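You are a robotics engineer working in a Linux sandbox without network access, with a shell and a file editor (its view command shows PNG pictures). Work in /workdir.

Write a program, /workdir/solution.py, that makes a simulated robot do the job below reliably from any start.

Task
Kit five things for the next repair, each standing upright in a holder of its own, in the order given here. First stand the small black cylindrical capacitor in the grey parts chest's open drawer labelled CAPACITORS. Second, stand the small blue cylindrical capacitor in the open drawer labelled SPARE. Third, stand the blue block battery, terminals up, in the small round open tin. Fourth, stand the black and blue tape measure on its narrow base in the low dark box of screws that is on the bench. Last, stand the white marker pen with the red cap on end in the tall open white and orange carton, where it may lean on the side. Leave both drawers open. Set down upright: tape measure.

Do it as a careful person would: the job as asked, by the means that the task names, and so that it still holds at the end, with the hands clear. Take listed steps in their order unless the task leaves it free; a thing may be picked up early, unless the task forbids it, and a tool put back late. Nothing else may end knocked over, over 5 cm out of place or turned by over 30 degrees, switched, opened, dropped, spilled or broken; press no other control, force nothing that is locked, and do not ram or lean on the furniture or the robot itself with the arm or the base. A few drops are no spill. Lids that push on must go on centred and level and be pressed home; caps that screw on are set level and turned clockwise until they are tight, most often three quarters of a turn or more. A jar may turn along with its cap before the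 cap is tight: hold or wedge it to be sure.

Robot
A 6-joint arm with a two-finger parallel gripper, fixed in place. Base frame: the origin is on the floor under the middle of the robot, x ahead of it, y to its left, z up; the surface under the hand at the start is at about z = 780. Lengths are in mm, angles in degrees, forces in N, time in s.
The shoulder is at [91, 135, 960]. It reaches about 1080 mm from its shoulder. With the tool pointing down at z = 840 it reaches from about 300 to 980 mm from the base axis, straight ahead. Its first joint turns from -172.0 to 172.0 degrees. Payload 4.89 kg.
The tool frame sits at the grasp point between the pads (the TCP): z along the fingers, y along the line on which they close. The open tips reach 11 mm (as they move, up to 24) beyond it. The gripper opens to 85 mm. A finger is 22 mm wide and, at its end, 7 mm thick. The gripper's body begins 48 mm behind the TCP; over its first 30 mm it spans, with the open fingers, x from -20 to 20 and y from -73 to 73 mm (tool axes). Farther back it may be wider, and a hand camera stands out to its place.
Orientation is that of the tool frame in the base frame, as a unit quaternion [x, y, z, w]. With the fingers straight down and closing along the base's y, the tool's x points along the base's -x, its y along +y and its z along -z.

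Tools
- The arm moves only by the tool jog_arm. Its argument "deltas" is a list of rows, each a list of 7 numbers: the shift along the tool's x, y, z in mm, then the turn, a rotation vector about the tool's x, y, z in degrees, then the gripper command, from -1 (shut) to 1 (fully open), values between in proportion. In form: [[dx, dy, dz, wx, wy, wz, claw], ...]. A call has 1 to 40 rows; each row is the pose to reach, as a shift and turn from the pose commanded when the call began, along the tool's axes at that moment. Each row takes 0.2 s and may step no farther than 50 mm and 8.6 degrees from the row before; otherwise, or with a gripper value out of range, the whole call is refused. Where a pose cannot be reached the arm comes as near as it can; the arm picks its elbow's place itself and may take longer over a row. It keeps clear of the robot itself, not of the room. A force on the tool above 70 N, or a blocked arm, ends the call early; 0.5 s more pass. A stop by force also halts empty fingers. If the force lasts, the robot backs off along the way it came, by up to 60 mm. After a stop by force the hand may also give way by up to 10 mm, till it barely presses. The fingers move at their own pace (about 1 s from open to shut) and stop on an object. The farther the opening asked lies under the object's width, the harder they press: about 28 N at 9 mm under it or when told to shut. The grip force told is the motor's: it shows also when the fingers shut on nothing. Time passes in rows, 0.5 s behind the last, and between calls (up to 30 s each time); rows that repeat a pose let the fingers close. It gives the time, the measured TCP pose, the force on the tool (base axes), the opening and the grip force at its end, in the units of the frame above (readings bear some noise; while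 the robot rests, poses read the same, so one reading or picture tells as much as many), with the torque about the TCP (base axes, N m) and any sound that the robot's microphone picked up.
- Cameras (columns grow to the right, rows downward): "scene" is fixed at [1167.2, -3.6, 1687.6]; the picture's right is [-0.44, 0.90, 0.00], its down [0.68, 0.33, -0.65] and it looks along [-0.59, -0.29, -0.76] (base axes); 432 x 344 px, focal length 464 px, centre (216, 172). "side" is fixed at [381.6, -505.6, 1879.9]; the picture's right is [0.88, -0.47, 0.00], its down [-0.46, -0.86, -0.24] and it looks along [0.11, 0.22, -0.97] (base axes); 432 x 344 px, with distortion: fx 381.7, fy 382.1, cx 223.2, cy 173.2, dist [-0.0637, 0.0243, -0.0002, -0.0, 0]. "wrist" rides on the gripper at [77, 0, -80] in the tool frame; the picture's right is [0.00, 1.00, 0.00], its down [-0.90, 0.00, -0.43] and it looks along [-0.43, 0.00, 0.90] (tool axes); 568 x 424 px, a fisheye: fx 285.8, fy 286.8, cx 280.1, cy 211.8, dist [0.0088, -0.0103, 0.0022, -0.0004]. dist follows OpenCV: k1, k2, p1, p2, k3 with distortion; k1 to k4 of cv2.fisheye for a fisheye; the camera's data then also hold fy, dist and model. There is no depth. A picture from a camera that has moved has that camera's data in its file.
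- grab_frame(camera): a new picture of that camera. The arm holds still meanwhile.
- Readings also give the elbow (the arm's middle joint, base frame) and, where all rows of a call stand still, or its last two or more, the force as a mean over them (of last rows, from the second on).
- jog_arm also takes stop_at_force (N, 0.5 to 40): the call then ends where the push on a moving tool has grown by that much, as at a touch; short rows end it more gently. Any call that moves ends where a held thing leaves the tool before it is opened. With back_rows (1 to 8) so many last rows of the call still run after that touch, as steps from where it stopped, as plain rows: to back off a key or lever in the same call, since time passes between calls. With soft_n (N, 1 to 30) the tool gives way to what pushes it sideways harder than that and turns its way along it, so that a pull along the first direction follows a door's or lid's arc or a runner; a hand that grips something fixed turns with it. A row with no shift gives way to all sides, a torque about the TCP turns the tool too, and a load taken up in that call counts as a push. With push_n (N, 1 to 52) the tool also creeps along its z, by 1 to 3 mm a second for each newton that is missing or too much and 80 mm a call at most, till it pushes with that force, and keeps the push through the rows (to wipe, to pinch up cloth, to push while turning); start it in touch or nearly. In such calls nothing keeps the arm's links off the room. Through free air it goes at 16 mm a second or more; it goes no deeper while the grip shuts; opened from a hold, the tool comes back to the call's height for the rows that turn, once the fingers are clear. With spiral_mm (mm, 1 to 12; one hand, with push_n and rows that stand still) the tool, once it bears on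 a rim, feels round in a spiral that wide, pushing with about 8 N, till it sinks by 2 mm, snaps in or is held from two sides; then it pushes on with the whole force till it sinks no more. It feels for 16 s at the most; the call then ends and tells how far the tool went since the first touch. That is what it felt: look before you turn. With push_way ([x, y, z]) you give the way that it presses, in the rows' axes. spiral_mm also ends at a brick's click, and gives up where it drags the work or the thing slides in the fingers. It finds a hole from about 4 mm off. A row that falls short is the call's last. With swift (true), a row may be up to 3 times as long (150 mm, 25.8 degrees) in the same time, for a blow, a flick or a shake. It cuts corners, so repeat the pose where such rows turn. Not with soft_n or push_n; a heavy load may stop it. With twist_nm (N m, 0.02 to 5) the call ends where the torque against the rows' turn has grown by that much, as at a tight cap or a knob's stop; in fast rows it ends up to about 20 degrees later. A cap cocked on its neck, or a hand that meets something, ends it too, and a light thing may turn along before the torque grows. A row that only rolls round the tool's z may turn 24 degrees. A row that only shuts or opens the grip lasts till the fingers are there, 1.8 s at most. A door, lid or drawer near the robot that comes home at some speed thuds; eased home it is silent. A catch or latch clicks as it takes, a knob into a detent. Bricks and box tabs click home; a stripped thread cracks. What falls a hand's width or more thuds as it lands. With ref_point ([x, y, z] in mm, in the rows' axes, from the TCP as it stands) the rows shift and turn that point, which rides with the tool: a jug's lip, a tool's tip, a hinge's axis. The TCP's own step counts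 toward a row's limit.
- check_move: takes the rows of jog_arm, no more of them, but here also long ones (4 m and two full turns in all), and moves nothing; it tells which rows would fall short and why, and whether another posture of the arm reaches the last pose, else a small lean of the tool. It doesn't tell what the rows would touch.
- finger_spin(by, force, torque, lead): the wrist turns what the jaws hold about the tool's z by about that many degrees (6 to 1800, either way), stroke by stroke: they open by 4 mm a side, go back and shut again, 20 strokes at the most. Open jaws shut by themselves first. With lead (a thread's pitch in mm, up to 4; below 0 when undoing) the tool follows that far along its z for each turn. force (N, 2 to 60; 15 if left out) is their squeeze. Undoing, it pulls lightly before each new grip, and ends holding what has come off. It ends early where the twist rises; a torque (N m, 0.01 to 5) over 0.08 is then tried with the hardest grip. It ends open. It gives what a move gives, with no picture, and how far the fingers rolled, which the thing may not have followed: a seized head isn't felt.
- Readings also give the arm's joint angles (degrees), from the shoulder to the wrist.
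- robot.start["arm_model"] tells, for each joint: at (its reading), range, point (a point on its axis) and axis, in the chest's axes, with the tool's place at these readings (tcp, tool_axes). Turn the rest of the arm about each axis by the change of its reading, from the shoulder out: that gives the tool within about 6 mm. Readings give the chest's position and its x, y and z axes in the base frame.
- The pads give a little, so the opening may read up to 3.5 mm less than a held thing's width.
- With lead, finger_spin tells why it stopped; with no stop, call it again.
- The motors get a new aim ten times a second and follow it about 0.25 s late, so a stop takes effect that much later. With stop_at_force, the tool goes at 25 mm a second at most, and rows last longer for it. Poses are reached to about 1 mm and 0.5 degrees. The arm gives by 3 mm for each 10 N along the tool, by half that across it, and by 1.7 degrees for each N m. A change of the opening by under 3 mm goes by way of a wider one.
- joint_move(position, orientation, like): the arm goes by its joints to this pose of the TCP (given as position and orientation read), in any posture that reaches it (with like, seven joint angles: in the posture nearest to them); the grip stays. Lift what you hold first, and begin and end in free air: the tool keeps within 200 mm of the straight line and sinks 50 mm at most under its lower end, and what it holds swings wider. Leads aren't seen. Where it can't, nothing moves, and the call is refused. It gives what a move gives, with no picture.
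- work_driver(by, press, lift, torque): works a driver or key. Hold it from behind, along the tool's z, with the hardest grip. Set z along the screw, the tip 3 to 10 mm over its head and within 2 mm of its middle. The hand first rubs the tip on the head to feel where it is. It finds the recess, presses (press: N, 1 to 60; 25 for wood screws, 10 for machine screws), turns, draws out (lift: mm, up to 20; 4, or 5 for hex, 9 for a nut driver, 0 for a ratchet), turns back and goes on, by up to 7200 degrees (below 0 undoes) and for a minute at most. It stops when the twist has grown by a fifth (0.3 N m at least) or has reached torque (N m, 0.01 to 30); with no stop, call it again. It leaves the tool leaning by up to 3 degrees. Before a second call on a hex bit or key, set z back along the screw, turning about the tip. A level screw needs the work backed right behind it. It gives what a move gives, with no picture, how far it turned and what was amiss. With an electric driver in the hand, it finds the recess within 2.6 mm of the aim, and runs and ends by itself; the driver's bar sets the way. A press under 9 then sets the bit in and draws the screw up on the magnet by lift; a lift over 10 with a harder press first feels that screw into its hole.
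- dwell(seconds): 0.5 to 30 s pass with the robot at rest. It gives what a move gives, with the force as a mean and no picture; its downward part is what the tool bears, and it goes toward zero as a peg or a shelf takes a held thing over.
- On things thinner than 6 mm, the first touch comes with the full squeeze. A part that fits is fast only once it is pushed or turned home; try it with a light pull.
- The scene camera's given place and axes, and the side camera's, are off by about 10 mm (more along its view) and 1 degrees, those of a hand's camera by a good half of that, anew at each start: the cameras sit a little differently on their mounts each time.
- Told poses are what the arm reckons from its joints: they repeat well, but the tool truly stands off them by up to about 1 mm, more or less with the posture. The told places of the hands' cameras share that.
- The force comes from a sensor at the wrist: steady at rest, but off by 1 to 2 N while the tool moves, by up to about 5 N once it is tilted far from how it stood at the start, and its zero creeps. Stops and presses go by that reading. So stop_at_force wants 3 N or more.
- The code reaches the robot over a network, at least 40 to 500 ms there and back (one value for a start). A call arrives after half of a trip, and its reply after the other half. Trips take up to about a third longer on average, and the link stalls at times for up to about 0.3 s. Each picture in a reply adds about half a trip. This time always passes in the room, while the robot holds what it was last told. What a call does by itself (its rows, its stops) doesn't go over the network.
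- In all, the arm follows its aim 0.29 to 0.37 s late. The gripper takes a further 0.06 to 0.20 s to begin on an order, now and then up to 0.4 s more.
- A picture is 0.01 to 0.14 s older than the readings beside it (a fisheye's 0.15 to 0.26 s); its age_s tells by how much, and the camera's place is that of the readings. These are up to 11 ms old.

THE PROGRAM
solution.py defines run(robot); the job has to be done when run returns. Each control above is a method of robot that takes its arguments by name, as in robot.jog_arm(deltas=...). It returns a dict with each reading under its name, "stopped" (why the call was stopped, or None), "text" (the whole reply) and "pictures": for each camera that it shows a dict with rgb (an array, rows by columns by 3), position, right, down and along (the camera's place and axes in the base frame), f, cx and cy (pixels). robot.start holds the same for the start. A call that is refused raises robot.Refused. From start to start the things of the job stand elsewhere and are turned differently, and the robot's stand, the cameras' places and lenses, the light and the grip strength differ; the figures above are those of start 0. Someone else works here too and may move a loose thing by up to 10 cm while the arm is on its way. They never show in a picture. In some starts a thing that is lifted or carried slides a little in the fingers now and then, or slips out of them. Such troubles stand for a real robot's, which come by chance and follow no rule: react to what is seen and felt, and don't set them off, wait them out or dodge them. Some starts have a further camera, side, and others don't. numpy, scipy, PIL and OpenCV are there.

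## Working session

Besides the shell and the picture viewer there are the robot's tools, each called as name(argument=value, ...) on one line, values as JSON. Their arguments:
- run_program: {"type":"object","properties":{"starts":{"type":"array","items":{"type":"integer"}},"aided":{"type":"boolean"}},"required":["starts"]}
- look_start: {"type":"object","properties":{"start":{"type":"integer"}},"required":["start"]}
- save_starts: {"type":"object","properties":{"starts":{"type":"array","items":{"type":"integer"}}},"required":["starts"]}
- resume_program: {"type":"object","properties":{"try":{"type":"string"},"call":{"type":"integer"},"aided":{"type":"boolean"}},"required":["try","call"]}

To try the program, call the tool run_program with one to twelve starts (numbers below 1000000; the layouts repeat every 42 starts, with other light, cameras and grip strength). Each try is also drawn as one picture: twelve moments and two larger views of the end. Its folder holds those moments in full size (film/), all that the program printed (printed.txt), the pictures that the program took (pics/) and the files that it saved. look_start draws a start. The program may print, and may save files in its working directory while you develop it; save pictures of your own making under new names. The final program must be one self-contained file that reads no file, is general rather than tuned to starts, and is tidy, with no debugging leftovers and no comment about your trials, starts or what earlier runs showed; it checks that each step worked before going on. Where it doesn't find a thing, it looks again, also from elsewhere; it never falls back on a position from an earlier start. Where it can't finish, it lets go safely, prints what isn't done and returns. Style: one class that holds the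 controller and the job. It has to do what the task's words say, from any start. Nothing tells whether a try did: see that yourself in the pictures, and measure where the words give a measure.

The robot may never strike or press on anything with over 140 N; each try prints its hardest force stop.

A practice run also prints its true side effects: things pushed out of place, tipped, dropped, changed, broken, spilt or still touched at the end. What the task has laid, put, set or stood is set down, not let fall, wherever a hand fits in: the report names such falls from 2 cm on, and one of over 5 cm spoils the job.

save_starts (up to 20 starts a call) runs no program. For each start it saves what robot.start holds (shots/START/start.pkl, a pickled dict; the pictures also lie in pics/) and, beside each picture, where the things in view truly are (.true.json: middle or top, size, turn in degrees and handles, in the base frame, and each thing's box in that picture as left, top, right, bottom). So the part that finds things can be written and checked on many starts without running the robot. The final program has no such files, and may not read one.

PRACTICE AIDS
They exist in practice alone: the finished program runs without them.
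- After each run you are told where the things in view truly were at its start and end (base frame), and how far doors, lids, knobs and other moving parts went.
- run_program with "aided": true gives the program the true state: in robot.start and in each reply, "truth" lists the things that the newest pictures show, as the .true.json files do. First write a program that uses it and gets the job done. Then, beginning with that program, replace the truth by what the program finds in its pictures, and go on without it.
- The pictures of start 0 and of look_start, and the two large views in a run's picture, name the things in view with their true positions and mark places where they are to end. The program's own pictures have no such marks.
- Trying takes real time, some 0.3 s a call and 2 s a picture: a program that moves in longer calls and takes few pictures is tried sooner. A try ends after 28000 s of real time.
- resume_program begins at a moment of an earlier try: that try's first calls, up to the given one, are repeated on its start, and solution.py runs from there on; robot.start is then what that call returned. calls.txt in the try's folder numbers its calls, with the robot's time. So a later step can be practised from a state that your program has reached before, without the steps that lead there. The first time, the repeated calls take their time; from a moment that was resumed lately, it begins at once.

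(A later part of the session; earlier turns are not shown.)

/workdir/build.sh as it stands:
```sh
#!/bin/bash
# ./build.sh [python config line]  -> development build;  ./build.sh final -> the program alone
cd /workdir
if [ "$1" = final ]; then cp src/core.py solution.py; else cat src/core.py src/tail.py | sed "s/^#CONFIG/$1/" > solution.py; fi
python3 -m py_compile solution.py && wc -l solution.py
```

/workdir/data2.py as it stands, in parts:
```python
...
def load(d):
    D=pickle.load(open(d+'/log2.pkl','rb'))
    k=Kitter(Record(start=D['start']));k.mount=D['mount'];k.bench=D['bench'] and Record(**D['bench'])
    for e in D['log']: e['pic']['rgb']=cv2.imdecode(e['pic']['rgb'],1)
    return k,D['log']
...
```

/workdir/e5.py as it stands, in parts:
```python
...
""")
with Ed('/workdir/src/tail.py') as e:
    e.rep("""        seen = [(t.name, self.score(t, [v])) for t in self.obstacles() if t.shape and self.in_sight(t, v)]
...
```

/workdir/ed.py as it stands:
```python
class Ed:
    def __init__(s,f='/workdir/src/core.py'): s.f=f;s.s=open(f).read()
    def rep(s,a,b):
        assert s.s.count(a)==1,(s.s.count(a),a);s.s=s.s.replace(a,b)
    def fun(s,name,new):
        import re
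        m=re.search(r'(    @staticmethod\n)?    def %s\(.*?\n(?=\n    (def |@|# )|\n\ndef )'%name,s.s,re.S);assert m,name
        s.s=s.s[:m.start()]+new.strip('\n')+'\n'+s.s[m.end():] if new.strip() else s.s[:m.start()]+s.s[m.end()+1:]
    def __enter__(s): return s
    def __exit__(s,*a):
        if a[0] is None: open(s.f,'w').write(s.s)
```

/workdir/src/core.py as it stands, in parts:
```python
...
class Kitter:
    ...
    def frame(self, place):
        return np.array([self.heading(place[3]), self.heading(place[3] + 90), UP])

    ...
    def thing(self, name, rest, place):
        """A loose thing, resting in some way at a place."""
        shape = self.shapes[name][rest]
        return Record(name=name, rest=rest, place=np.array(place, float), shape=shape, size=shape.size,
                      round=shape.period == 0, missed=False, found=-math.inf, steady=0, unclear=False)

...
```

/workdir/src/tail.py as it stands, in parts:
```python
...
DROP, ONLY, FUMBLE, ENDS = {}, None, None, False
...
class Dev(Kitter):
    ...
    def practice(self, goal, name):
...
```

```bash
cd /workdir && sed -n 760,1183p src/core.py
```

```text
        self.things['chest'] = self.fixture(chest.place, chest.size)
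        for name, place in (('SPARE', short), ('CAPACITORS', long)):
            self.things[name] = self.fixture(place, (140, 88, DRAWER_FLOOR))
            for x, y, length, width in ((-58, 0, 24, 88), (0, -43, 100, 3), (0, 43, 100, 3)):
                wall = np.r_[self.world([x, y, 0], place), yaw]
                self.things[name, 'wall', y] = self.fixture(wall, (length, width, DRAWER_RIM))
        for side in (-1, 1):
            behind = np.r_[self.world([-30, side * 680, 0], chest.place), yaw]
            self.things['back of the bench', side] = self.fixture(behind, (440, 1000, 230))
        return True

    def word_length(self, views, drawer):
        """The length of the word on a drawer's label, as a multiple of its height."""
        view = min(views, key=lambda view: abs(self.local(view.eye, drawer)[1]))
        across, up = np.meshgrid(np.arange(-34, 34, 0.5), np.arange(142, 158, 0.5))
        label = self.sample(view.ink, self.project(view, self.world(np.dstack([0 * up - 50, across, up]), drawer)))
        strokes = label - cv2.morphologyEx(label, cv2.MORPH_OPEN, np.ones((1, 15), np.uint8))
        moments = cv2.moments(np.float32(strokes > 0.35 * np.percentile(strokes, 99)))
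        return math.sqrt(moments['mu20'] / (moments['mu02'] + 1e-9))

    # Looking again

    def look_round(self, point, yaws, back=50):
        """Views of a point on the bench with the camera on the given headings, as far as the arm reaches."""
        stances = ((back, back / 9), (50, 0), (0, 0), (100, 15), (-40, -20), (170, 25))
        return [self.look() for yaw in yaws if self.peer(
            np.r_[point[:2] - off * self.heading(yaw)[:2], point[2] + 190 - min(off, 130) / 3, yaw, tilt, 0]
            for off, tilt in stances)]

    def inspect(self, thing, point, radius):
        """The best sighting of a thing round a point, or in a drawer near it, from three sides; with the views."""
        near = np.r_[point[:2], BENCH]
        yaws = self.bearing(near) + np.array([-110, -15, 80])
        views = self.look_round(near, yaws if self.pose[3] < yaws[1] else yaws[::-1])
        grounds = [self.around(near, radius)]
        for drawer in (self.things['SPARE'], self.things['CAPACITORS']):
            if 'capacitor' in thing.name and self.beside(drawer, near) < 60:
                grounds.append(self.grid(drawer.place + [0, 0, DRAWER_FLOOR, 0], (52, 44), 2))
        best = self.best_sighting(thing, views, grounds)
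        best.views = views
        return best

    def seek(self, thing):
        """Finds a thing anew, round its last place and, if it may have rolled, all over; tells whether it did."""
        if not self.load:
            self.grip = 85.0
        rolls = thing.name in dict(STEPS)
        best = self.inspect(thing, thing.place, 170 if rolls else STRAY + 15)
        if best.score < 0.7:
            lead = thing
            if rolls:
                grounds = [self.around(np.r_[thing.place[:2], BENCH], 280), self.strip(2)]
                lead = self.best_sighting(thing, best.views + [self.view(*shot) for shot in self.sweep()], grounds)
            if lead is thing or lead.score > 0.4:
                best = max(best, self.inspect(thing, lead.place, STRAY + 15), key=lambda sighting: sighting.score)
        unmoved = best.score > 0 and best.rest == thing.rest and np.linalg.norm(best.place[:3] - thing.place[:3]) < 3
        found, steady = best.score > (0.35 if unmoved else 0.55), (thing.steady + 1) * unmoved
        if found:
            vars(thing).update(vars(best))
            if thing.rest in ('side', 'edge') and thing.name != 'marker':
                self.face_top(thing)
        thing.missed, thing.found, thing.steady = False, self.reading['time_s'], steady
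        return found

    def best_sighting(self, thing, views, grounds):
        """The best place for a thing on some grids. Look-alikes, which the survey showed already, count for less."""
        found = [sighting for ground in grounds
                 for sighting in self.sightings(thing.name, self.rests(thing), views, ground, [thing])]
        for sighting in found:
            if sighting.score > 0.3 and all(self.beside(old, sighting.place[:3]) > sighting.size[0] / 2
                                            for old in self.first.things):
                sighting.score -= 1.5 * max(self.score(sighting, self.first.views) - 0.35, 0)
        return max(found, key=lambda sighting: sighting.score, default=Record(score=0.0))

    def find_strays(self, point):
        """Finds anew the things near a point that were missed, and names them."""
        strays = [thing for thing in self.obstacles() if thing.missed and self.beside(thing, point[:3]) < 300]
        for thing in strays:
            self.seek(thing)
        return [thing.name for thing in strays]

    def mind_neighbours(self):
        """Before the hand goes down: has the move replanned if a thing near it was missed."""
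        if strays := self.find_strays(self.pose):
            raise InterruptedError(f'the {strays[0]} seemed to have moved')

    def face_top(self, thing):
        """Looks at a fallen thing from all sides and turns its heading away from its foot, the plainer end."""
        views = self.look_round(thing.place, self.yaws(thing.place, 90, thing.place[3]), 130)
        views = [view for view in views if self.score(thing, [view]) > 0.35]
        best = self.best_sighting(thing, views, [self.around(thing.place, 40)])
        if best.score > 0.55:
            vars(thing).update(vars(best))
        if thing.rest != 'up' and thing.shape.period == 180:
            lead = self.plainness(thing, views, 1) - self.plainness(thing, views, -1)
            thing.place[3] += 180 * (lead > 0)
            thing.unclear = abs(lead) < 0.1

    def plainness(self, thing, views, end):
        """How evenly dark or blue one end face of a lying thing is against the bench, in the views that face it."""
        length, width, height = thing.size
        across, up = np.meshgrid(*[np.linspace(-0.27, 0.27, 9)] * 2)
        face = np.dstack([0 * up + end * length / 2, across * width, (up + 0.5) * height])
        marks = []
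        for view in views:
            same = self.thing(thing.name, thing.rest, thing.place)
            self.fit(same, [view], (2, 0.6))
            line = self.outline(view, self.world(same.shape.parts[0], same.place))
            if line and end * self.local(view.eye, same.place)[0] > length / 2 + 0.3 * (view.eye[2] - same.place[2]):
                pixels = self.project(view, self.world(face, same.place))
                grey, bench = self.sample(view.grey, pixels), self.sample(view.grey, line.pixels + 5 * line.normals)
                marks.append(self.sample(view.blue, pixels).mean() - np.median(grey) / (np.median(bench) + 1)
                             - grey.std() / (grey.mean() + 1))
        return np.mean(marks) if marks else thing.shape.tones[1, 0] - 0.47

    # Grasping

    def grasps(self, thing, plain=False):
        """The best way to take a thing so that it can be stood up, or if plain just so that it can be shifted."""
        leaning, options = thing.rest != 'up' and not plain, []
        for aim, yaw, tilt, span, cost in self.leaning_ways(thing) if leaning else self.top_ways(thing, plain):
            lopsided = max(span - max(thing.size[:2]), 0)
            for spare, tight in ((20, 0), (10, 5)):
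                option = Record(aim=aim, turn=yaw - thing.place[3], tilt=tilt, width=span, leaning=leaning,
                                opening=min(span + lopsided + spare, 85),
                                cost=cost + tight + 2 * lopsided + abs(yaw - self.bench.place[3]) / 60)
                option.pose = self.grasp_pose(thing, option)
                options.append(option)
        return self.choose(options, lambda option: option.opening, [thing], least=-3 if plain else 1.5)

    def leaning_ways(self, thing):
        """Aim, heading, tilt, span and cost of the grasps from which a quarter turn raises a lying thing."""
        length, width, _ = thing.size
        marker = thing.name == 'marker'
        along = 49 if marker else max(10, length / 2.6) - length / 2
        for yaw in self.yaws(thing.place, 180 if marker else 360, thing.place[3]):
            end = math.copysign(1, math.cos(math.radians(yaw - thing.place[3])))
            for tilt, cost in ((-45, 0), (-38, 2), (-52, 2)) if marker else ((-52, 0), (-57, 1)):
                yield [end * along, 0, 2 + 11 * math.sin(math.radians(-tilt))], yaw, tilt, width, cost

    def top_ways(self, thing, plain):
        """Aim, heading, tilt, span and cost of the grasps from above."""
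        length, width, height = thing.size
        lying = thing.rest != 'up'
        depth = max(3, height - 20) if lying else GRIP_HEIGHT[thing.name]
        end_to_end = self.shapes[thing.name]['up'].size[2] if lying else length
        step = 10 if thing.round else 90 if plain and end_to_end < 75 else 180
        for tilt in (0, -15, 15, -30, 30) if plain else [self.drawer_tilt(thing)]:
            for yaw in self.yaws(thing.place, step, thing.place[3]):
                span = width if abs(self.wrap(yaw - thing.place[3], 180)) < 45 else end_to_end
                for along in (0, -length / 4, length / 4) if lying and span == width else (0,):
                    yield [along, 0, depth + abs(tilt) / 5], yaw, tilt, span, abs(tilt) / 6 + 4 * bool(along)

    def grasp_pose(self, thing, grasp):
        """The pose at which the shut fingertips meet a grasp's aim."""
        pose = np.r_[self.world(grasp.aim, thing.place), thing.place[3] + grasp.turn, grasp.tilt, 0]
        pose[:3] -= self.axes(pose)[:, 2] * self.tip(grasp.width)
        return pose

    def drawer_tilt(self, thing):
        """The least outward tilt with which the hand reaches over a thing's holder, if that is a drawer."""
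        drawer = self.things[dict(STEPS)[thing.name]]
        if drawer.shape:
            return 0
        spot = self.world([-8, 0, 240], drawer.place)
        for tilt in range(0, 30, 5):
            if self.reaches(np.r_[spot, drawer.place[3], tilt, 0]):
                return tilt
        raise RuntimeError('the drawer is out of reach')

    def pick(self, thing, grasp):
        """Takes hold of a thing, checking on the way down that it and its neighbours are where they were."""
        self.grip = grasp.opening
        self.travel(grasp.pose)
        views = [self.look()]
        if not self.confirm(thing, views):
            raise InterruptedError(f'the {thing.name} is not where it was')
        self.mind_neighbours()
        pose = self.grasp_pose(thing, grasp)
        self.move(self.at_height(pose, self.pose[2]))
        if self.creep(pose[2] + 50):
            raise InterruptedError('something is in the way of the hand')
        self.move(self.pose)
        views.append(self.look())
        if not self.confirm(thing, views[1:]):
            raise InterruptedError(f'the {thing.name} is not where it was')
        self.mind_neighbours()
        self.fit(thing, views, (1.5, 0.5))
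        pose = self.grasp_pose(thing, grasp)
        self.move(self.at_height(pose, self.pose[2]))
        if self.creep(pose[2]):
            if self.pose[2] > pose[2] + 5:
                raise InterruptedError('something is in the way of the fingers')
            self.move(self.at_height(self.pose, self.pose[2] + 1.5))
        self.set_grip(0)
        if not -5 < self.reading['opening'] - grasp.width < 5:
            self.set_grip(grasp.opening)
            raise InterruptedError(f'the fingers did not close on the {thing.name}')
        self.load = self.held(thing, grasp, self.pose, self.reading['opening'])
        self.move(self.at_height(self.pose, self.pose[2] + 25), pace=0.3)

    def held(self, thing, grasp, pose, opening):
        """A thing as the load of the hand at a pose: its underside, its foot and points on it, in the tool frame."""
        length, width, height = thing.size
        body = [point + [x, 0, 0] for x in np.linspace(-length / 2, length / 2, 2 + int(length / 20))
                for point in self.block(0, width, 0, height)]
        end = math.copysign(length / 2, -grasp.aim[0] if thing.name == 'marker' else -1)
        points = (self.world([[0, 0, 0], [end, 0, height / 2], *body], thing.place) - pose[:3]) @ self.axes(pose)
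        points[:, 1] -= points[0, 1]
        return Record(thing=thing, grasp=grasp, width=opening, underside=points[0], foot=points[1],
                      cloud=np.unique(points[2:], axis=0), misses=0)

    # Setting down

    def placing(self, spot, yaw, raised, cost=0.0):
        """The option that sets the load on a spot, either as it was found or raised onto its foot."""
        load = self.load
        pose = np.r_[spot[:3], yaw, load.grasp.tilt + 90 * raised, 0]
        pose[:3] -= self.axes(pose) @ (load.foot if raised else load.underside)
        return Record(pose=pose, spot=np.array(spot[:3]), cost=cost + abs(yaw - self.pose[3]) / 60)

    def carry(self, goal):
        """Takes the load to above a pose, low and over empty bench away from the edges, turning it on the way."""
        start, end = (pose[:2] + (self.axes(pose) @ self.load.cloud.mean(0))[:2] for pose in (self.pose, goal))
        stops = np.vstack([self.strip(30).reshape(-1, 3)[:, :2], start, end])
        costs = 0
        for point, weight in ((start, 1.0), (end, 1.5)):
            line = np.insert(np.linspace(stops, point, 16, axis=1), 2, BENCH, axis=2)
            inland = (self.local(line, self.bench.place)[..., :2] - self.bench.corner).min(-1)
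            risk = np.exp(-np.maximum(self.room(line), 0) / 30) + 2 * np.exp(-np.maximum(inland, 0) / 60)
            costs = costs + weight * np.linalg.norm(stops - point, axis=1) * (0.12 + risk.mean(1)) + 100 * risk[:, 0]
        for stop in stops[np.argsort(costs)]:
            poses = self.route(self.pose + np.r_[stop - start, 0, 0, 0, 0], goal + np.r_[stop - end, 0, 0, 0, 0], goal)
            if self.reachable(poses):
                self.move(*poses, pace=0.6)
                return
        raise RuntimeError(f'there is no way to carry the {self.load.thing.name}')

    def lower(self, option, rest, ease, spare):
        """Feels the load down onto its spot, lets go and draws the hand up."""
        load, z = self.load, option.pose[2]
        self.move(self.at_height(option.pose, self.pose[2]))
        touched = self.creep(z + 14, 5, 5) or self.creep(z - 8, 1.2, 4)
        if not touched or self.pose[2] > z + SLIDE + 1:
            load.misses += 1
            raise InterruptedError(f'the {load.thing.name} did not come down on its place')
        if ease:
            self.move(self.at_height(self.pose, self.pose[2] + ease))
        self.load = None
        place = np.r_[option.spot, self.pose[3] - load.grasp.turn]
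        vars(load.thing).update(vars(self.thing(load.thing.name, rest, place)))
        self.set_grip(load.grasp.width + spare)
        low = self.pose[2]
        if self.creep(low + 30):
            self.creep(low)
            self.set_grip(load.grasp.width + spare / 2)
            if self.creep(low + 30):
                raise RuntimeError('the fingers are caught')
        self.move(self.at_height(self.pose, low + 75), pace=0.4)

    def put_down(self, raised, accept=None):
        """Sets the load on a free spot of the bench, as it was found or raised onto its foot."""
        spots = self.strip(40).reshape(-1, 3)
        costs = np.linalg.norm(spots[:, :2] - self.pose[:2], axis=1) / 50 - np.minimum(self.room(spots), 90) / 5
        roomy = self.room(spots) > self.load.thing.size[0] / 2 + 15
        options = [self.placing(spots[i], yaw, raised, costs[i])
                   for i in np.argsort(costs + 99 * ~roomy)[:min(roomy.sum(), 20)] for yaw in self.yaws(spots[i], 30)]
        option = self.choose(options, lambda _: self.load.width + 20, accept=accept)
        if option is None:
            raise RuntimeError('there is no free spot on the bench')
        self.carry(option.pose)
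        self.look()
        self.mind_neighbours()
        try:
            self.lower(option, 'up' if raised else self.load.thing.rest, 0, 14)
        except InterruptedError:
            cell = (self.local(option.spot, self.bench.place)[:2] - self.bench.corner) / 4
            cv2.circle(self.bench.room, tuple(map(int, cell)), 16, 0, -1)
            raise

    def handy(self, option):
        """Whether the empty hand could take the load for the job from where an option sets it down."""
        load, thing = self.load, self.load.thing
        self.load, place = None, thing.place
        grasps = []
        for error in (-5, 0, 5):
            thing.place = np.r_[option.spot, option.pose[3] - load.grasp.turn + error]
            grasps.append(self.grasps(thing))
        self.load, thing.place = load, place
        return all(grasp and grasp.gap > 5 for grasp in grasps)

    def berth(self, holder):
        """The best option that stands the load in its holder."""
        if holder.shape:
            floor, skip = [0, 0, 2.5], [holder]
            yaws = self.yaws(holder.place, holder.shape.period or 10, holder.place[3])
        else:
            floor, skip, yaws = [-8, 0, DRAWER_FLOOR], list(self.things.values()), [holder.place[3]]
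        options = [self.placing(self.world(floor, holder.place), yaw, self.load.grasp.leaning) for yaw in yaws]
        return self.choose(options, lambda _: self.load.width + 6, skip, least=-6)

    def put_in(self, holder):
        """Stands the load in its holder."""
        load, option = self.load, self.berth(holder)
        if option is None:
            raise RuntimeError('the hand has no room at the holder')
        self.carry(option.pose)
        if holder.shape:
            before = holder.place.copy()
            self.expect(holder)
            option = self.placing(self.world(self.local(option.spot, before), holder.place),
                                  option.pose[3] + holder.place[3] - before[3], load.grasp.leaning)
            if holder.size[2] > 100:
                self.move(self.at_height(option.pose, self.pose[2]))
                if self.creep(option.pose[2] + holder.size[2] - 25, 5, 5):
                    load.misses += 1
                    raise InterruptedError(f'the {load.thing.name} met the rim')
                self.expect(holder)
        self.lower(option, 'up', *RELEASE.get(load.thing.name, (0, 7)))

    def expect(self, holder):
        """Looks whether a loose holder and its neighbours are still in place, and finds them anew if not."""
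        self.move(self.pose)
        if not self.confirm(holder, [self.look()]):
            holder.missed = True
            self.creep(self.pose[2] + 40, force=20)
            self.seek(holder)
            raise InterruptedError(f'the {holder.name} is not where it was')
        self.mind_neighbours()

    def stands_in_drawer(self, thing):
        """Looks from two sides, if need be, whether a thing stands where it was set down."""
        turned = next((pose for yaw in (25, -25) if self.reaches(pose := self.pose + [0, 0, 0, yaw, 0, 0])),
                      self.pose)
        for pose in (self.pose, turned):
            self.travel(pose)
            best = self.best_sighting(thing, [self.look()], [self.around(thing.place, 30)])
            if best.score > 0.45 and best.rest == 'up':
                return True
            self.grip = 85.0
        return False

    def stands_in_holder(self, thing, holder):
        """Finds a loose holder anew and looks whether the thing's colour shows in it."""
        filled = self.things[holder.name] = self.thing(holder.name, 'filled', holder.place)
        del self.things[thing.name]
        views = filled.views if self.seek(filled) else []
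        self.things[thing.name] = thing
        cue, least = TELLTALE[thing.name]
        inside = self.world(self.shapes[thing.name]['up'].parts[0], filled.place)
        if sum(self.shows(view, inside, cue) - least for view in views) > 0:
            return True
        holder.place = filled.place
        self.things[holder.name] = holder
        return False

    # The job

    def stow(self, thing, holder):
        """One step of the job: gets a thing to stand in its holder, from wherever it is."""
        known, shifted = True, False
        for _ in range(20):
            try:
                if not self.load:
                    if not known and not self.seek(thing):
                        if holder.shape and self.stands_in_holder(thing, holder):
                            return
                        raise RuntimeError(f'the {thing.name} is nowhere to be seen')
                    self.find_strays(thing.place)
                    known = False
                    grasp = None if thing.unclear and not shifted else self.grasps(thing)
                    handy = grasp is not None
                    grasp = grasp or self.grasps(thing, plain=True)
                    if grasp is None:
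                        raise RuntimeError(f'the hand has no room at the {thing.name}')
                    self.pick(thing, grasp)
                if not handy:
                    unclear = thing.unclear
                    self.put_down(False, self.handy)
                    known, shifted = not unclear, True
                elif self.load.misses > 2:
                    self.put_down(False)
                elif grasp.leaning and thing.name != 'marker':
                    self.put_down(True)
                else:
                    self.put_in(holder)
                    if self.stands_in_holder(thing, holder) if holder.shape else self.stands_in_drawer(thing):
                        return
            except InterruptedError as trouble:
                print(f'Trying again: {trouble}.')
                self.creep(self.pose[2] + 30, force=20)
        raise RuntimeError(f'the {thing.name} would not go in')

    def withdraw(self):
        """Sets down whatever is still in the hand, on a free spot or else straight below, and takes the hand clear."""
        for attempt in range(4):
            try:
                if self.load and attempt < 2:
                    self.put_down(False)
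                elif self.load:
                    self.creep(BENCH, 3, 4)
                    width, self.load = self.load.width, None
                    self.set_grip(width + 7)
                self.travel(self.home)
                return
            except (InterruptedError, RuntimeError, self.robot.Refused) as trouble:
                print(f'While withdrawing: {trouble}.')

    def run(self):
        """Does the steps in their order, as far as they can be done, and ends with the hand empty and clear."""
        left = list(STEPS)
        try:
            self.survey()
            while left:
                self.stow(*(self.things[name] for name in left[0]))
                del self.things[left[0][0]]
                print('Done: {} in {}.'.format(*left.pop(0)))
        except Exception as trouble:
            print(f'Stopped: {trouble}. Not done: ' + '; '.join(f'{thing} in {holder}' for thing, holder in left) + '.')
        self.withdraw()


def run(robot):
    Kitter(robot).run()
```

```bash
cd /workdir && ls runs | tail -30 && grep -v '^$' runs/025_start147/printed.txt | tail -70 && cat src/tail.py
```

```text
022_start127
022_start128
022_start129
023_start130
023_start131
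023_start132
023_start133
023_start134
023_start135
023_start136
023_start137
023_start138
023_start139
023_start140
023_start141
024_start142
024_start143
024_start144
025_start137
025_start145
025_start146
025_start147
025_start148
025_start149
025_start150
025_start151
025_start152
025_start153
025_start154
025_start155
  WATCH marker 0.93
    t420.2 look_round peer [735.7   5.9 953.4  84.6   5.6  -0. ] off [-0.2 -0.2  0. ] F [-0.4, 1.2, 0.2] w 85.2  
  PIC 52 look_round
  WATCH marker 0.93
  SEE marker 3 side [738.  54.  24.] 0.92 | side [816.  88. 203.] 0.57 | side [702.  38. 204.] 0.00
  BEST marker side [738.  54.  24.] 0.92 old 0.00
SOUGHT marker side [737.5  53.8 780.   23.5] 0.92 ERR [0.5 0.8] 0.5 tilt 162 [737.0, 53.0, 788.0]
PICK marker side [ 676.8   27.3  807.  -156.5  -45.     0. ] 38.0 gap 54.4
    t429.9 move move [ 676.6   27.3  950.6 -156.5  -45.    -0.1] off [-0.2 -0.1  0.1] F [2.9, 2.3, 0.0] w 38.4  
  PIC 53 pick
  WATCH marker 1.00
  SEE marker 1 side [737.  54.  24.] 1.00 | side [745.  37.  43.] 0.42 | side [769.  53.  50.] 0.03
  BEST marker side [737.  54.  24.] 1.00 old 0.00
  CONFIRM marker True 1.00 by [-1.   0.4  0.3] ERR [-0.5  1.2] 0.8 tilt 162
    t432.0 move move [ 676.2   27.2  950.2 -156.1  -45.    -0. ] off [ 0.2 -0.2 -0.4] F [2.9, 1.8, -0.6] w 38.4  
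    t436.6 pick creep [ 676.2   27.3  857.2 -156.   -45.    -0. ] off [0.  0.1 0.1] F [3.2, 2.6, 0.1] w 38.4  
    t438.0 move move [ 676.1   27.3  857.2 -156.   -44.9   -0.1] off [-0.   0.1  0.1] F [3.4, 2.7, 0.1] w 38.4  
  PIC 54 pick
  WATCH marker 0.97
  SEE marker 1 side [737.  55.  24.] 0.98 | side [742.  52.  29.] 0.55 | side [748.  42.  41.] 0.38
  BEST marker side [737.  55.  24.] 0.98 old 0.00
  CONFIRM marker True 0.98 by [0.5 0.2 0. ] ERR [0.  1.4] 0.8 tilt 162
    t440.0 move move [ 676.1   27.4  857.3 -156.1  -45.    -0. ] off [ 0. -0.  0.] F [3.2, 2.5, -0.3] w 38.4  
    t443.0 pick creep [ 676.1   27.4  806.7 -156.   -45.    -0. ] off [ 0.  -0.1 -0.4] F [3.2, 2.0, -0.3] w 38.4  
    t445.0 pick set_grip [ 676.1   27.3  806.5 -156.   -44.9   -0.1] off [ 0.  -0.1 -0.2] F [3.5, 2.1, -0.4] w 16.8  
    t447.0 move move [ 676.1   27.2  831.7 -156.   -44.9   -0.1] off [ 0.1 -0.1  0.3] F [3.3, 2.1, -1.8] w 16.8  
    t455.7 move move [ 617.6 -137.8 1065.5 -110.8   44.9   -0. ] off [-0.3 -0.2 -0.3] F [1.3, 1.3, 0.1] w 16.8  
    t457.0 move move [ 617.5 -137.9 1065.4 -110.8   44.9    0. ] off [-0.2 -0.1 -0.2] F [1.3, 1.1, 0.3] w 16.8  
  PIC 55 expect
  WATCH carton 0.59 screw_b 0.97
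  SEE carton 1 up [ 609. -159.  -23.] 0.98 | up [ 618. -139.  -23.] 0.60 | up [ 621. -130.  -22.] 0.52
  BEST carton up [ 609. -159.  -23.] 0.98 old 0.90
  CONFIRM carton True 0.97 by [-2.8 -5.1 -2. ] ERR [-3.9 -3. ] 0.3 tilt 0
    t458.8 move move [ 615.6 -142.7 1065.3 -112.8   44.9    0. ] off [-0.1  0.3 -0.1] F [1.3, 1.1, -0.1] w 16.8  
    t461.8 put_in creep [ 615.6 -142.7 1011.4 -112.8   44.9    0. ] off [-0.  -0.1  0. ] F [1.1, 0.8, 0.4] w 16.8  
    t463.2 move move [ 615.6 -142.8 1011.4 -112.8   44.9    0. ] off [-0.  -0.   0.1] F [1.0, 0.6, 0.6] w 16.8  
  PIC 56 expect
  WATCH 
  SEE carton 1 up [ 613. -161.  -22.] 0.75 | up [ 559. -173.  -40.] 0.68 | up [ 583. -145.  -39.] 0.64
  BEST carton up [ 613. -161.  -22.] 0.75 old 0.94
  CONFIRM carton True 0.84 by [ 3.6 -1.6  0. ] ERR [-0.2 -4.6] 0.3 tilt 0
LOWER marker [ 615.7 -142.9  916.3 -112.7   45.     0. ]
    t465.1 move move [ 615.7 -142.9 1011.5 -112.8   44.9    0. ] off [-0.1  0.1  0. ] F [0.9, 0.6, 0.1] w 16.8  
    t469.3 lower creep [ 615.7 -143.   930.4 -112.8   44.9    0. ] off [ 0.  -0.1  0. ] F [1.4, 0.8, 0.6] w 16.8  
    t472.7 lower creep [ 616.  -143.4  918.3 -112.9   45.    -0. ] off [ 0.3 -0.4 10. ] F [0.9, 1.1, 1.4] w 16.8 stopped in row 14: the force on the tool changed b 
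    t474.0 move move [ 615.9 -143.4  922.3 -112.9   45.    -0. ] off [-0.1  0.   0. ] F [1.0, 0.9, 0.0] w 16.8  
    t475.6 lower set_grip [ 615.8 -143.3  922.3 -112.6   44.9    0. ] off [-0.1  0.   0. ] F [1.1, 0.6, 0.9] w 21.6  
    t477.6 lower creep [ 615.8 -143.2  952.5 -112.5   44.9    0. ] off [-0.   0.1  0.2] F [1.1, 0.8, -0.2] w 21.6  
    t479.8 move move [ 615.5 -143.1  997.  -112.5   44.9    0. ] off [-0.2  0.2 -0.2] F [0.7, 0.8, 0.0] w 21.6  
AFTER [('marker', [609.0, -161.0, 850.0], 90), ('carton', [613.0, -156.0, 839.0], 0)]
    t482.9 look_round peer [ 642.3 -120.4  953.7 -126.3    5.6   -0.1] off [ 0.1 -0.1  0. ] F [0.1, 0.2, 0.3] w 85.2  
  PIC 57 look_round
  WATCH carton 0.71
    t487.3 look_round peer [ 570.  -134.6  953.4  -31.2    5.6   -0. ] off [0.1 0.2 0. ] F [1.2, 0.5, -0.1] w 85.2  
  PIC 58 look_round
  WATCH carton 0.73 screw_b 0.86
    t491.8 look_round peer [ 590.7 -205.7  953.5   63.8    5.4   -0.2] off [ 0.1 -0.3  0.1] F [0.1, 1.0, -0.5] w 85.2  
  PIC 59 look_round
  WATCH carton 0.61
  SEE carton 3 filled [ 612. -158.  -21.] 0.81 | filled [ 638. -173.  -44.] 0.46 | filled [ 602. -154.  -22.] 0.44
  BEST carton filled [ 612. -158.  -21.] 0.81 old 0.97
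SOUGHT carton filled [ 611.5 -157.6  780.   -21. ] 0.81 ERR [-1.5 -1.6] 2.0 tilt 0 [613.0, -156.0, 839.0]
  SHOWS red 0.132
  SHOWS red 0.193
  SHOWS red 0.132
TRUE {'name': 'marker pen', 'centre': [609.0, -161.0, 850.0], 'size': [135.0, 20.0, 18.0], 'yaw': 81.0, 'tilt': 90, 'foot_top_z': [783.0, 918.0]}
Done: marker in carton.
    t495.9 move move [ 586.   -20.9 1113.3    0.2   -0.2    0.1] off [-0.2  0.3  0. ] F [0.4, 0.1, 0.1] w 85.2  
cpu 38.230755477
.


# ---- development tail ----
import pickle, sys, time, traceback
np.set_printoptions(suppress=True, precision=1, linewidth=190)
DROP, ONLY, FUMBLE, ENDS = {}, None, None, False
#CONFIG


class Dev(Kitter):
    def __init__(self, robot):
        self.log, self.true, self.seen_true, self.carries = [], {}, {}, {}
        super().__init__(robot)
        self.note(robot.start)
        self.keep(robot.start['pictures']['wrist'], 'start')
        self.drop = dict(DROP)

    def note(self, r):
        if 'truth' not in r: return
        names = {'block battery': 'battery', 'small tin': 'tin', 'tape measure': 'tape measure', 'box of wood screws': 'screw box', 'marker pen': 'marker', 'light bulb box': 'carton', 'capacitors drawer': 'CAPACITORS', 'spare drawer': 'SPARE'}
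        self.raw = r['truth']
        caps = [x for x in r['truth'] if x['name'] == 'capacitor']
        if len(caps) == 2: self.true['black capacitor'], self.true['blue capacitor'] = caps
        elif caps:
            k = [n for n in ('black capacitor', 'blue capacitor') if n in self.true]
            same = [n for n in k if self.true[n]['centre'] == caps[0]['centre']]
            if k and not same and getattr(self, 'current', '') in k: self.true[self.current] = caps[0]
        for x in r['truth']:
            if x.get('centre', [0, 0, 0])[2] < 1200 and x['name'] in names and ('top' if 'drawer' in x['name'] else 'centre') in x: self.true[names[x['name']]] = x

    def keep(self, p, tag):
        p = dict(p); p['rgb'] = cv2.imencode('.png', p['rgb'])[1]
        self.log.append(dict(tag=tag, pic=p, pose=self.pose.copy(), opening=self.reading['opening'], true=dict(self.true), t=self.reading['time_s'], cloud=self.load.cloud if self.load else None, current=getattr(self, 'current', ''),
                             things={k: (getattr(t, 'rest', None), t.place.copy(), t.size) for k, t in self.things.items()}))

    def err(self, name):
        t, x = self.things.get(name), self.true.get(name)
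        if t is None or x is None: return ''
        c = np.array(x.get('centre', x.get('top')))
        per = t.shape.period if t.shape else 90
        return 'ERR %s %.1f tilt %s' % (t.place[:2] - c[:2], self.wrap(t.place[3] - x.get('yaw', 0), per) if per else 0, x.get('tilt'))

    def shoot(self):
        r = self.robot.grab_frame(camera='wrist')
        self.note(r)
        tag = '/'.join(f.name for f in traceback.extract_stack()[-4:-1] if f.name not in ('look', '<listcomp>'))
        self.keep(r['pictures']['wrist'], tag)
        print('  PIC', len(self.log) - 1, tag)
        return r['pictures']['wrist'], self.pose.copy(), self.reading['opening']

    def send(self, poses, **kw):
        try:
            return super().send(poses, **kw)
        finally:
            r = self.reading; self.note(r)
            print('    t%.1f' % r['time_s'], sys._getframe(2).f_code.co_name, sys._getframe(1).f_code.co_name, self.pose, 'off', (self.pose - poses[-1])[:3], 'F', r['ft_force'], 'w', r['opening'], (r['stopped'] or '')[:50], [l for l in r['text'].split('\n') if 'hear' in l] or '')

    def sightings(self, name, rests, views, points, skip=()):
        f = super().sightings(name, rests, views, points, skip)
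        u = []
        for t in f:
            if all(np.linalg.norm(t.place[:2] - o.place[:2]) > 5 or t.rest != o.rest for o in u): u.append(t)
        print('  SEE', name, len(views), ' | '.join('%s %s %.2f' % (t.rest, t.place[[0, 1, 3]].round(), t.score) for t in u[:3]))
        return f

    def best_sighting(self, thing, views, grounds):
        b = super().best_sighting(thing, views, grounds)
        if b.score: print('  BEST', thing.name, b.rest, b.place[[0, 1, 3]].round(), '%.2f' % b.score, 'old %.2f' % self.score(b, self.first.views))
        return b

    def confirm(self, thing, views):
        old = thing.place.copy()
        ok = super().confirm(thing, views)
        print('  CONFIRM', thing.name, ok, '%.2f' % self.score(thing, views), 'by', (thing.place - old)[[0, 1, 3]], self.err(thing.name))
        return ok

    def shows(self, view, points, cue):
        s = super().shows(view, points, cue); print('  SHOWS', cue, '%.3f' % s); return s

    def word_length(self, views, drawer):
        s = super().word_length(views, drawer); print('  WORD', drawer, '%.2f' % s); return s

    def survey(self):
        try: super().survey()
        except Exception: traceback.print_exc(file=sys.stdout); raise
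        print('BENCH', self.bench.place, self.bench.length, 'MOUNT', self.mount)
        for k, t in self.things.items(): print('THING', k, t.place, '%.2f' % getattr(t, 'score', 0), self.err(k))

    def seek(self, thing):
        r = super().seek(thing)
        x = self.true.get(thing.name, {})
        print('SOUGHT', thing.name, thing.rest, thing.place, '%.2f' % getattr(thing, 'score', 0), 'NOT FOUND' if not r else self.err(thing.name), x.get('centre'))
        return r

    def pick(self, thing, grasp):
        print('PICK', thing.name, thing.rest, grasp.pose, grasp.opening, 'gap %.1f' % self.gap(self.hand(grasp.opening) @ self.axes(grasp.pose).T + grasp.pose[:3], [thing]))
        super().pick(thing, grasp)

    def grasps(self, thing, plain=False):
        if ENDS and thing.rest != 'up' and thing.name != 'marker' and thing.name not in self.carries and sys._getframe(1).f_code.co_name == 'stow':
            if not plain: return None
            self.carries[thing.name] = 1
            self.top_ways = lambda t, p: [w for w in Kitter.top_ways(self, t, p) if w[3] != t.size[1]]
            try: return super().grasps(thing, plain)
            finally: del self.top_ways
        return super().grasps(thing, plain)

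    def put_in(self, holder):
        name = self.load.thing.name
        self.practice(None, name) if self.drop.get(name) else super().put_in(holder)

    def plainness(self, thing, views, end):
        s = super().plainness(thing, views, end); print('  END', thing.name, thing.rest, end, '%.2f' % s); return s

    def look(self):
        v = super().look()
        seen = [(t.name, self.score(t, [v]), t.missed) for t in self.obstacles() if t.shape and self.in_sight(t, v)]
        print('  WATCH', ' '.join('%s %.2f%s' % (n[:7].replace(' ', '_'), s, '!' * int(m)) for n, s, m in seen))
        return v

    def practice(self, goal, name):
        height, tilt, roll = self.drop[name].pop(0)
        spots = self.strip(40).reshape(-1, 3)
        s = spots[np.argmax(np.minimum(self.room(spots), 100) - np.linalg.norm(spots[:, :2] - self.pose[:2], axis=1) / 20)]
        self.carry(np.r_[s[:2], self.pose[2:]])
        self.move(np.r_[s[:2], BENCH + height, self.pose[3], self.pose[4] + tilt, roll])
        print('PRACTICE DROP', name)
        load, self.load = self.load, None
        self.set_grip(85)
        self.move(np.r_[s[:2], BENCH + 200, self.pose[3], 0, 0])
        load.thing.place[:2] = s[:2]
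        raise InterruptedError('practice drop')

    def move(self, *goals, pace=1.0):
        if not (FUMBLE and sys._getframe(1).f_code.co_name == 'carry' and sys._getframe(2).f_code.co_name == 'put_in') or self.load.thing.name in self.carries:
            return super().move(*goals, pace=pace)
        load = self.load; self.carries[load.thing.name] = 1
        poses = self.eased(goals, pace)
        share = np.random.default_rng(int(self.home[0] * 10 + self.reading['time_s'] * 10)).uniform(*FUMBLE)
        n = max(int(share * (len(poses) - 2)), 2)
        poses = (poses + poses[-1:] * 3)[:n + 3]
        if len(poses) > 40: self.send(poses[:-30]); poses = poses[-30:]
        rows = self.rows(poses)
        for row in rows[-3:]: row[-1] = min((load.width + 12) / 42.5 - 1, 1)
        self.reading = self.robot.jog_arm(deltas=rows); self.pose = poses[-1].copy(); self.pose = self.measured()
        self.grip, self.load = load.width + 12, None
        load.thing.place[:2] = (self.pose[:3] + self.axes(self.pose) @ load.cloud.mean(0))[:2]
        raise InterruptedError('the %s FUMBLED at %.2f, %s, %.0f from goal' % (load.thing.name, share, self.pose[:3].round(), np.linalg.norm(self.pose[:2] - goals[-1][:2])))

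    def lower(self, option, rest, ease, spare):
        name = self.load.thing.name
        print('LOWER', name, option.pose)
        super().lower(option, rest, ease, spare)
        if self.true:
            r = self.robot.grab_frame(camera='wrist'); self.note(r)
            print('AFTER', [(n[:7], self.true[n].get('centre', self.true[n].get('top')), self.true[n].get('tilt')) for n in (name, dict(STEPS)[name]) if n in self.true])

    def stow(self, thing, holder):
        self.current = thing.name
        if ONLY and thing.name not in ONLY: return
        try: super().stow(thing, holder)
        except Exception as trouble:
            if not (FUMBLE and isinstance(trouble, RuntimeError)): traceback.print_exc(file=sys.stdout); raise
            print('Stopped (going on):', trouble, self.true.get(thing.name)); self.withdraw()
        print('TRUE', self.true.get(thing.name, ''))


def run(robot):
    job = Dev(robot)
    try:
        job.run()
    except Exception:
        traceback.print_exc(file=sys.stdout)
    finally:
        pickle.dump(dict(log=job.log, mount=job.mount, bench=job.bench and vars(job.bench), start={k: v for k, v in robot.start.items() if k != 'pictures'}), open('log2.pkl', 'wb'))
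        print('cpu', time.process_time())
        print('\n' * 2600 + '.')
```

```bash
cd /workdir && grep -v '^$' runs/025_start147/printed.txt | awk '/PICK marker/{c++} c==1' | cut -c1-210 | head -50
```

```text
PICK marker side [767.5  -9.2 807.   26.4 -45.    0. ] 38.0 gap 138.4
    t280.5 move move [767.4  -9.1 950.3  26.4 -45.    0.1] off [-0.2  0.2 -0.1] F [-1.6, 1.3, 0.7] w 38.4  
  PIC 32 pick
  WATCH carton 0.91 marker 1.00
  SEE marker 1 side [709. -38.  26.] 0.93 | side [718. -50.  42.] 0.43 | side [710.   8. -55.] 0.08
  BEST marker side [709. -38.  26.] 0.93 old 0.87
  CONFIRM marker True 0.94 by [1.  0.4 0. ] ERR [-1.8  1.7] 0.4 tilt 0
    t282.7 move move [768.6  -8.9 950.3  26.4 -45.    0.1] off [ 0.1 -0.1 -0.1] F [-1.5, 1.6, 1.4] w 38.4  
    t287.3 pick creep [768.3  -9.  857.2  26.4 -45.1   0.1] off [-0.3 -0.   0.2] F [-1.6, 1.7, 0.9] w 38.4  
    t288.7 move move [768.2  -8.9 857.4  26.5 -45.1   0.1] off [-0.1  0.   0.2] F [-1.2, 1.9, 1.2] w 38.4  
  PIC 33 pick
  WATCH marker 0.82
  SEE marker 1 side [710. -38.  26.] 0.81 | side [718. -51.  41.] 0.40 | side [739. -44.  53.] 0.16
  BEST marker side [710. -38.  26.] 0.81 old 0.87
  CONFIRM marker True 0.81 by [1.  0.4 0. ] ERR [-0.8  2.1] 0.4 tilt 0
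    t290.8 move move [769.2  -9.  857.3  26.1 -45.1   0.1] off [ 0.1 -0.1 -0.1] F [-1.4, 1.3, 0.7] w 38.4  
    t293.8 pick creep [769.5  -8.8 807.   26.  -45.1   0.1] off [ 0.2  0.2 -0.1] F [-1.0, 0.8, 1.3] w 38.4  
    t295.8 pick set_grip [769.5  -8.7 806.9  26.  -44.9   0.1] off [ 0.1  0.  -0.1] F [-0.9, 1.0, 1.0] w 20.4  
    t297.8 move move [769.7  -8.7 832.   26.  -45.    0.1] off [0.2 0.  0.1] F [-1.3, 1.3, 0.4] w 20.4  
    t306.4 move move [ 604.2 -173.7 1066.1   67.7   45.     0. ] off [-0.1 -0.3 -0.2] F [0.9, 3.4, -0.5] w 19.2  
    t307.7 move move [ 604.2 -173.8 1066.    67.7   45.     0. ] off [ 0.  -0.2 -0.1] F [1.6, 3.1, -0.5] w 19.2  
  PIC 34 expect
  WATCH carton 0.85
  SEE carton 1 up [ 612. -154.  -20.] 0.99 | up [ 618. -156.   54.] 0.67 | up [ 605. -172.  -20.] 0.59
  BEST carton up [ 612. -154.  -20.] 0.99 old 0.83
  CONFIRM carton True 0.99 by [0.6 3.4 1.6] ERR [-0.1  3.1] 1.3 tilt 0
    t309.6 move move [ 605.6 -170.2 1066.    69.3   45.     0. ] off [0.3 0.  0. ] F [0.9, 2.7, -0.1] w 19.2  
    t312.1 put_in creep [ 605.7 -169.9 1029.9   69.3   45.     0.1] off [ 0.1  0.3 18.2] F [0.5, 3.2, -0.5] w 19.2 stopped in row 9: the force on the tool changed by 
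Trying again: the marker met the rim.
    t314.1 stow creep [ 605.5 -169.8 1060.2   69.3   45.     0.1] off [-0.2  0.2  0.3] F [1.4, 3.4, -0.7] w 19.2  
    t316.8 move move [ 693.  -187.5 1066.1   69.3   45.    -0. ] off [ 87.7 -17.3  -0.1] F [0.2, 3.6, 0.6] w 0.0 stopped in row 10: the held thing left the tool; t ['heard: thud']
Trying again: the marker slipped out of the fingers.
    t318.9 stow creep [ 692.5 -187.4 1096.4   69.3   45.     0. ] off [-0.5  0.1  0.3] F [0.6, 3.2, -0.2] w 0.0  
    t321.6 look_round peer [ 678.1 -216.1  953.3   65.     5.6    0.1] off [-0.  0. -0.] F [0.2, 0.7, 0.4] w 85.2  
  PIC 35 look_round
  WATCH marker 0.00!
    t326.1 look_round peer [ 655.9 -146.1  953.5  -29.8    5.6    0. ] off [-0.  -0.2  0.2] F [1.2, 0.3, 0.4] w 85.2  
  PIC 36 look_round
  WATCH carton 0.60 screw_b 0.86
    t330.6 look_round peer [ 727.8 -129.9  953.4 -125.1    5.5    0.1] off [-0.2 -0.1  0.1] F [-0.6, 0.6, -0.3] w 85.2  
  PIC 37 look_round
  WATCH marker 0.00!
  SEE marker 3 side [ 820. -148.  225.] 0.00 | side [ 804. -164.  226.] 0.00 | side [ 829. -139.  225.] 0.00
    t336.7 visit peer [ 808.9   22.3 1059.7  -20.1  -10.1    0. ] off [-0.  -0.2 -0.3] F [-0.7, 0.9, -0.1] w 85.2  
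  PIC 38 seek/sweep/visit
    t340.2 visit peer [ 659.1   28.1 1039.9  -74.9   -0.1   -0. ] off [ 0.2  0.  -0.1] F [0.2, 0.9, -0.1] w 85.2  
  PIC 39 seek/sweep/visit
    t343.2 visit peer [ 706.5 -164.5 1040.   -45.1  -24.9    0.1] off [-0.2  0.  -0. ] F [-1.3, 2.0, 0.6] w 85.2  
  PIC 40 seek/sweep/visit
    t346.4 visit peer [ 542.5 -144.9 1060.2  -45.1   10.    17.9] off [0.1 0.1 0.2] F [1.0, 0.5, 0.1] w 85.2  
```

```bash
cd /workdir && cp src/core.py src/core_025.py && python3 - <<'E'
from ed import Ed
with Ed() as e:
    e.rep("""        costs = 0
        for point, weight in ((start, 1.0), (end, 1.5)):""","""        costs, turn = 0, min(2 * np.abs(goal - self.pose)[3:].sum(), 100)
        for point, weight in ((start, 1.0), (end, 1.5)):""")
    e.rep("(0.12 + risk.mean(1)) + 100 * risk[:, 0]","(0.12 + risk.mean(1)) + turn * risk[:, 0]")
    e.rep("""                    load.misses += 1
                    raise InterruptedError(f'the {load.thing.name} met the rim')""","""                    load.tries = 0
                    raise InterruptedError(f'the {load.thing.name} met the rim')""")
    e.rep("""            load.misses += 1
            raise InterruptedError(f'the {load.thing.name} did not come down""","""            load.tries -= 1
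            raise InterruptedError(f'the {load.thing.name} did not come down""")
    e.rep("cloud=np.unique(points[2:], axis=0), misses=0)","cloud=np.unique(points[2:], axis=0), tries=3)")
    e.rep("elif self.load.misses > 2:","elif self.load.tries < 1:")
    e.rep('''        """A thing as the load of the hand at a pose: its underside, its foot and points on it, in the tool frame."""''',
'''        """A thing as the load of the hand at a pose: its underside, its foot and points on it, in the tool frame.

        tries: how often it may fail to go in before it is put down and taken anew.
        """''')
E
grep -n "misses\|tries" src/core.py
python3 - <<'E'
s=open('/workdir/src/tail.py').read()
if 'RIM' not in s:
    s=s.replace("DROP, ONLY, FUMBLE, ENDS = {}, None, None, False","DROP, ONLY, FUMBLE, ENDS, RIM = {}, None, None, False, False")
    s=s.replace("""        name = self.load.thing.name
        self.practice(None, name)""","""        name = self.load.thing.name
        if RIM and name == 'marker' and 'rim' not in self.carries:
            self.carries['rim'] = 1
            self.load.foot = self.load.foot + 28 * np.array([-0.707, 0, 0.707])
        self.practice(None, name)""")
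    open('/workdir/src/tail.py','w').write(s)
E
./build.sh "RIM, ONLY = True, ['marker']"
```

```text
475:        def misses(unknown):
487:            miss = misses(unknown)
489:            slope = np.array([(misses(unknown + step) - miss) * weight / 1e-3 for step in 1e-3 * np.eye(len(spread))])
964:        tries: how often it may fail to go in before it is put down and taken anew.
973:                      cloud=np.unique(points[2:], axis=0), tries=3)
1007:            load.tries -= 1
1078:                    load.tries = 0
1143:                elif self.load.tries < 1:
1366 solution.py
```

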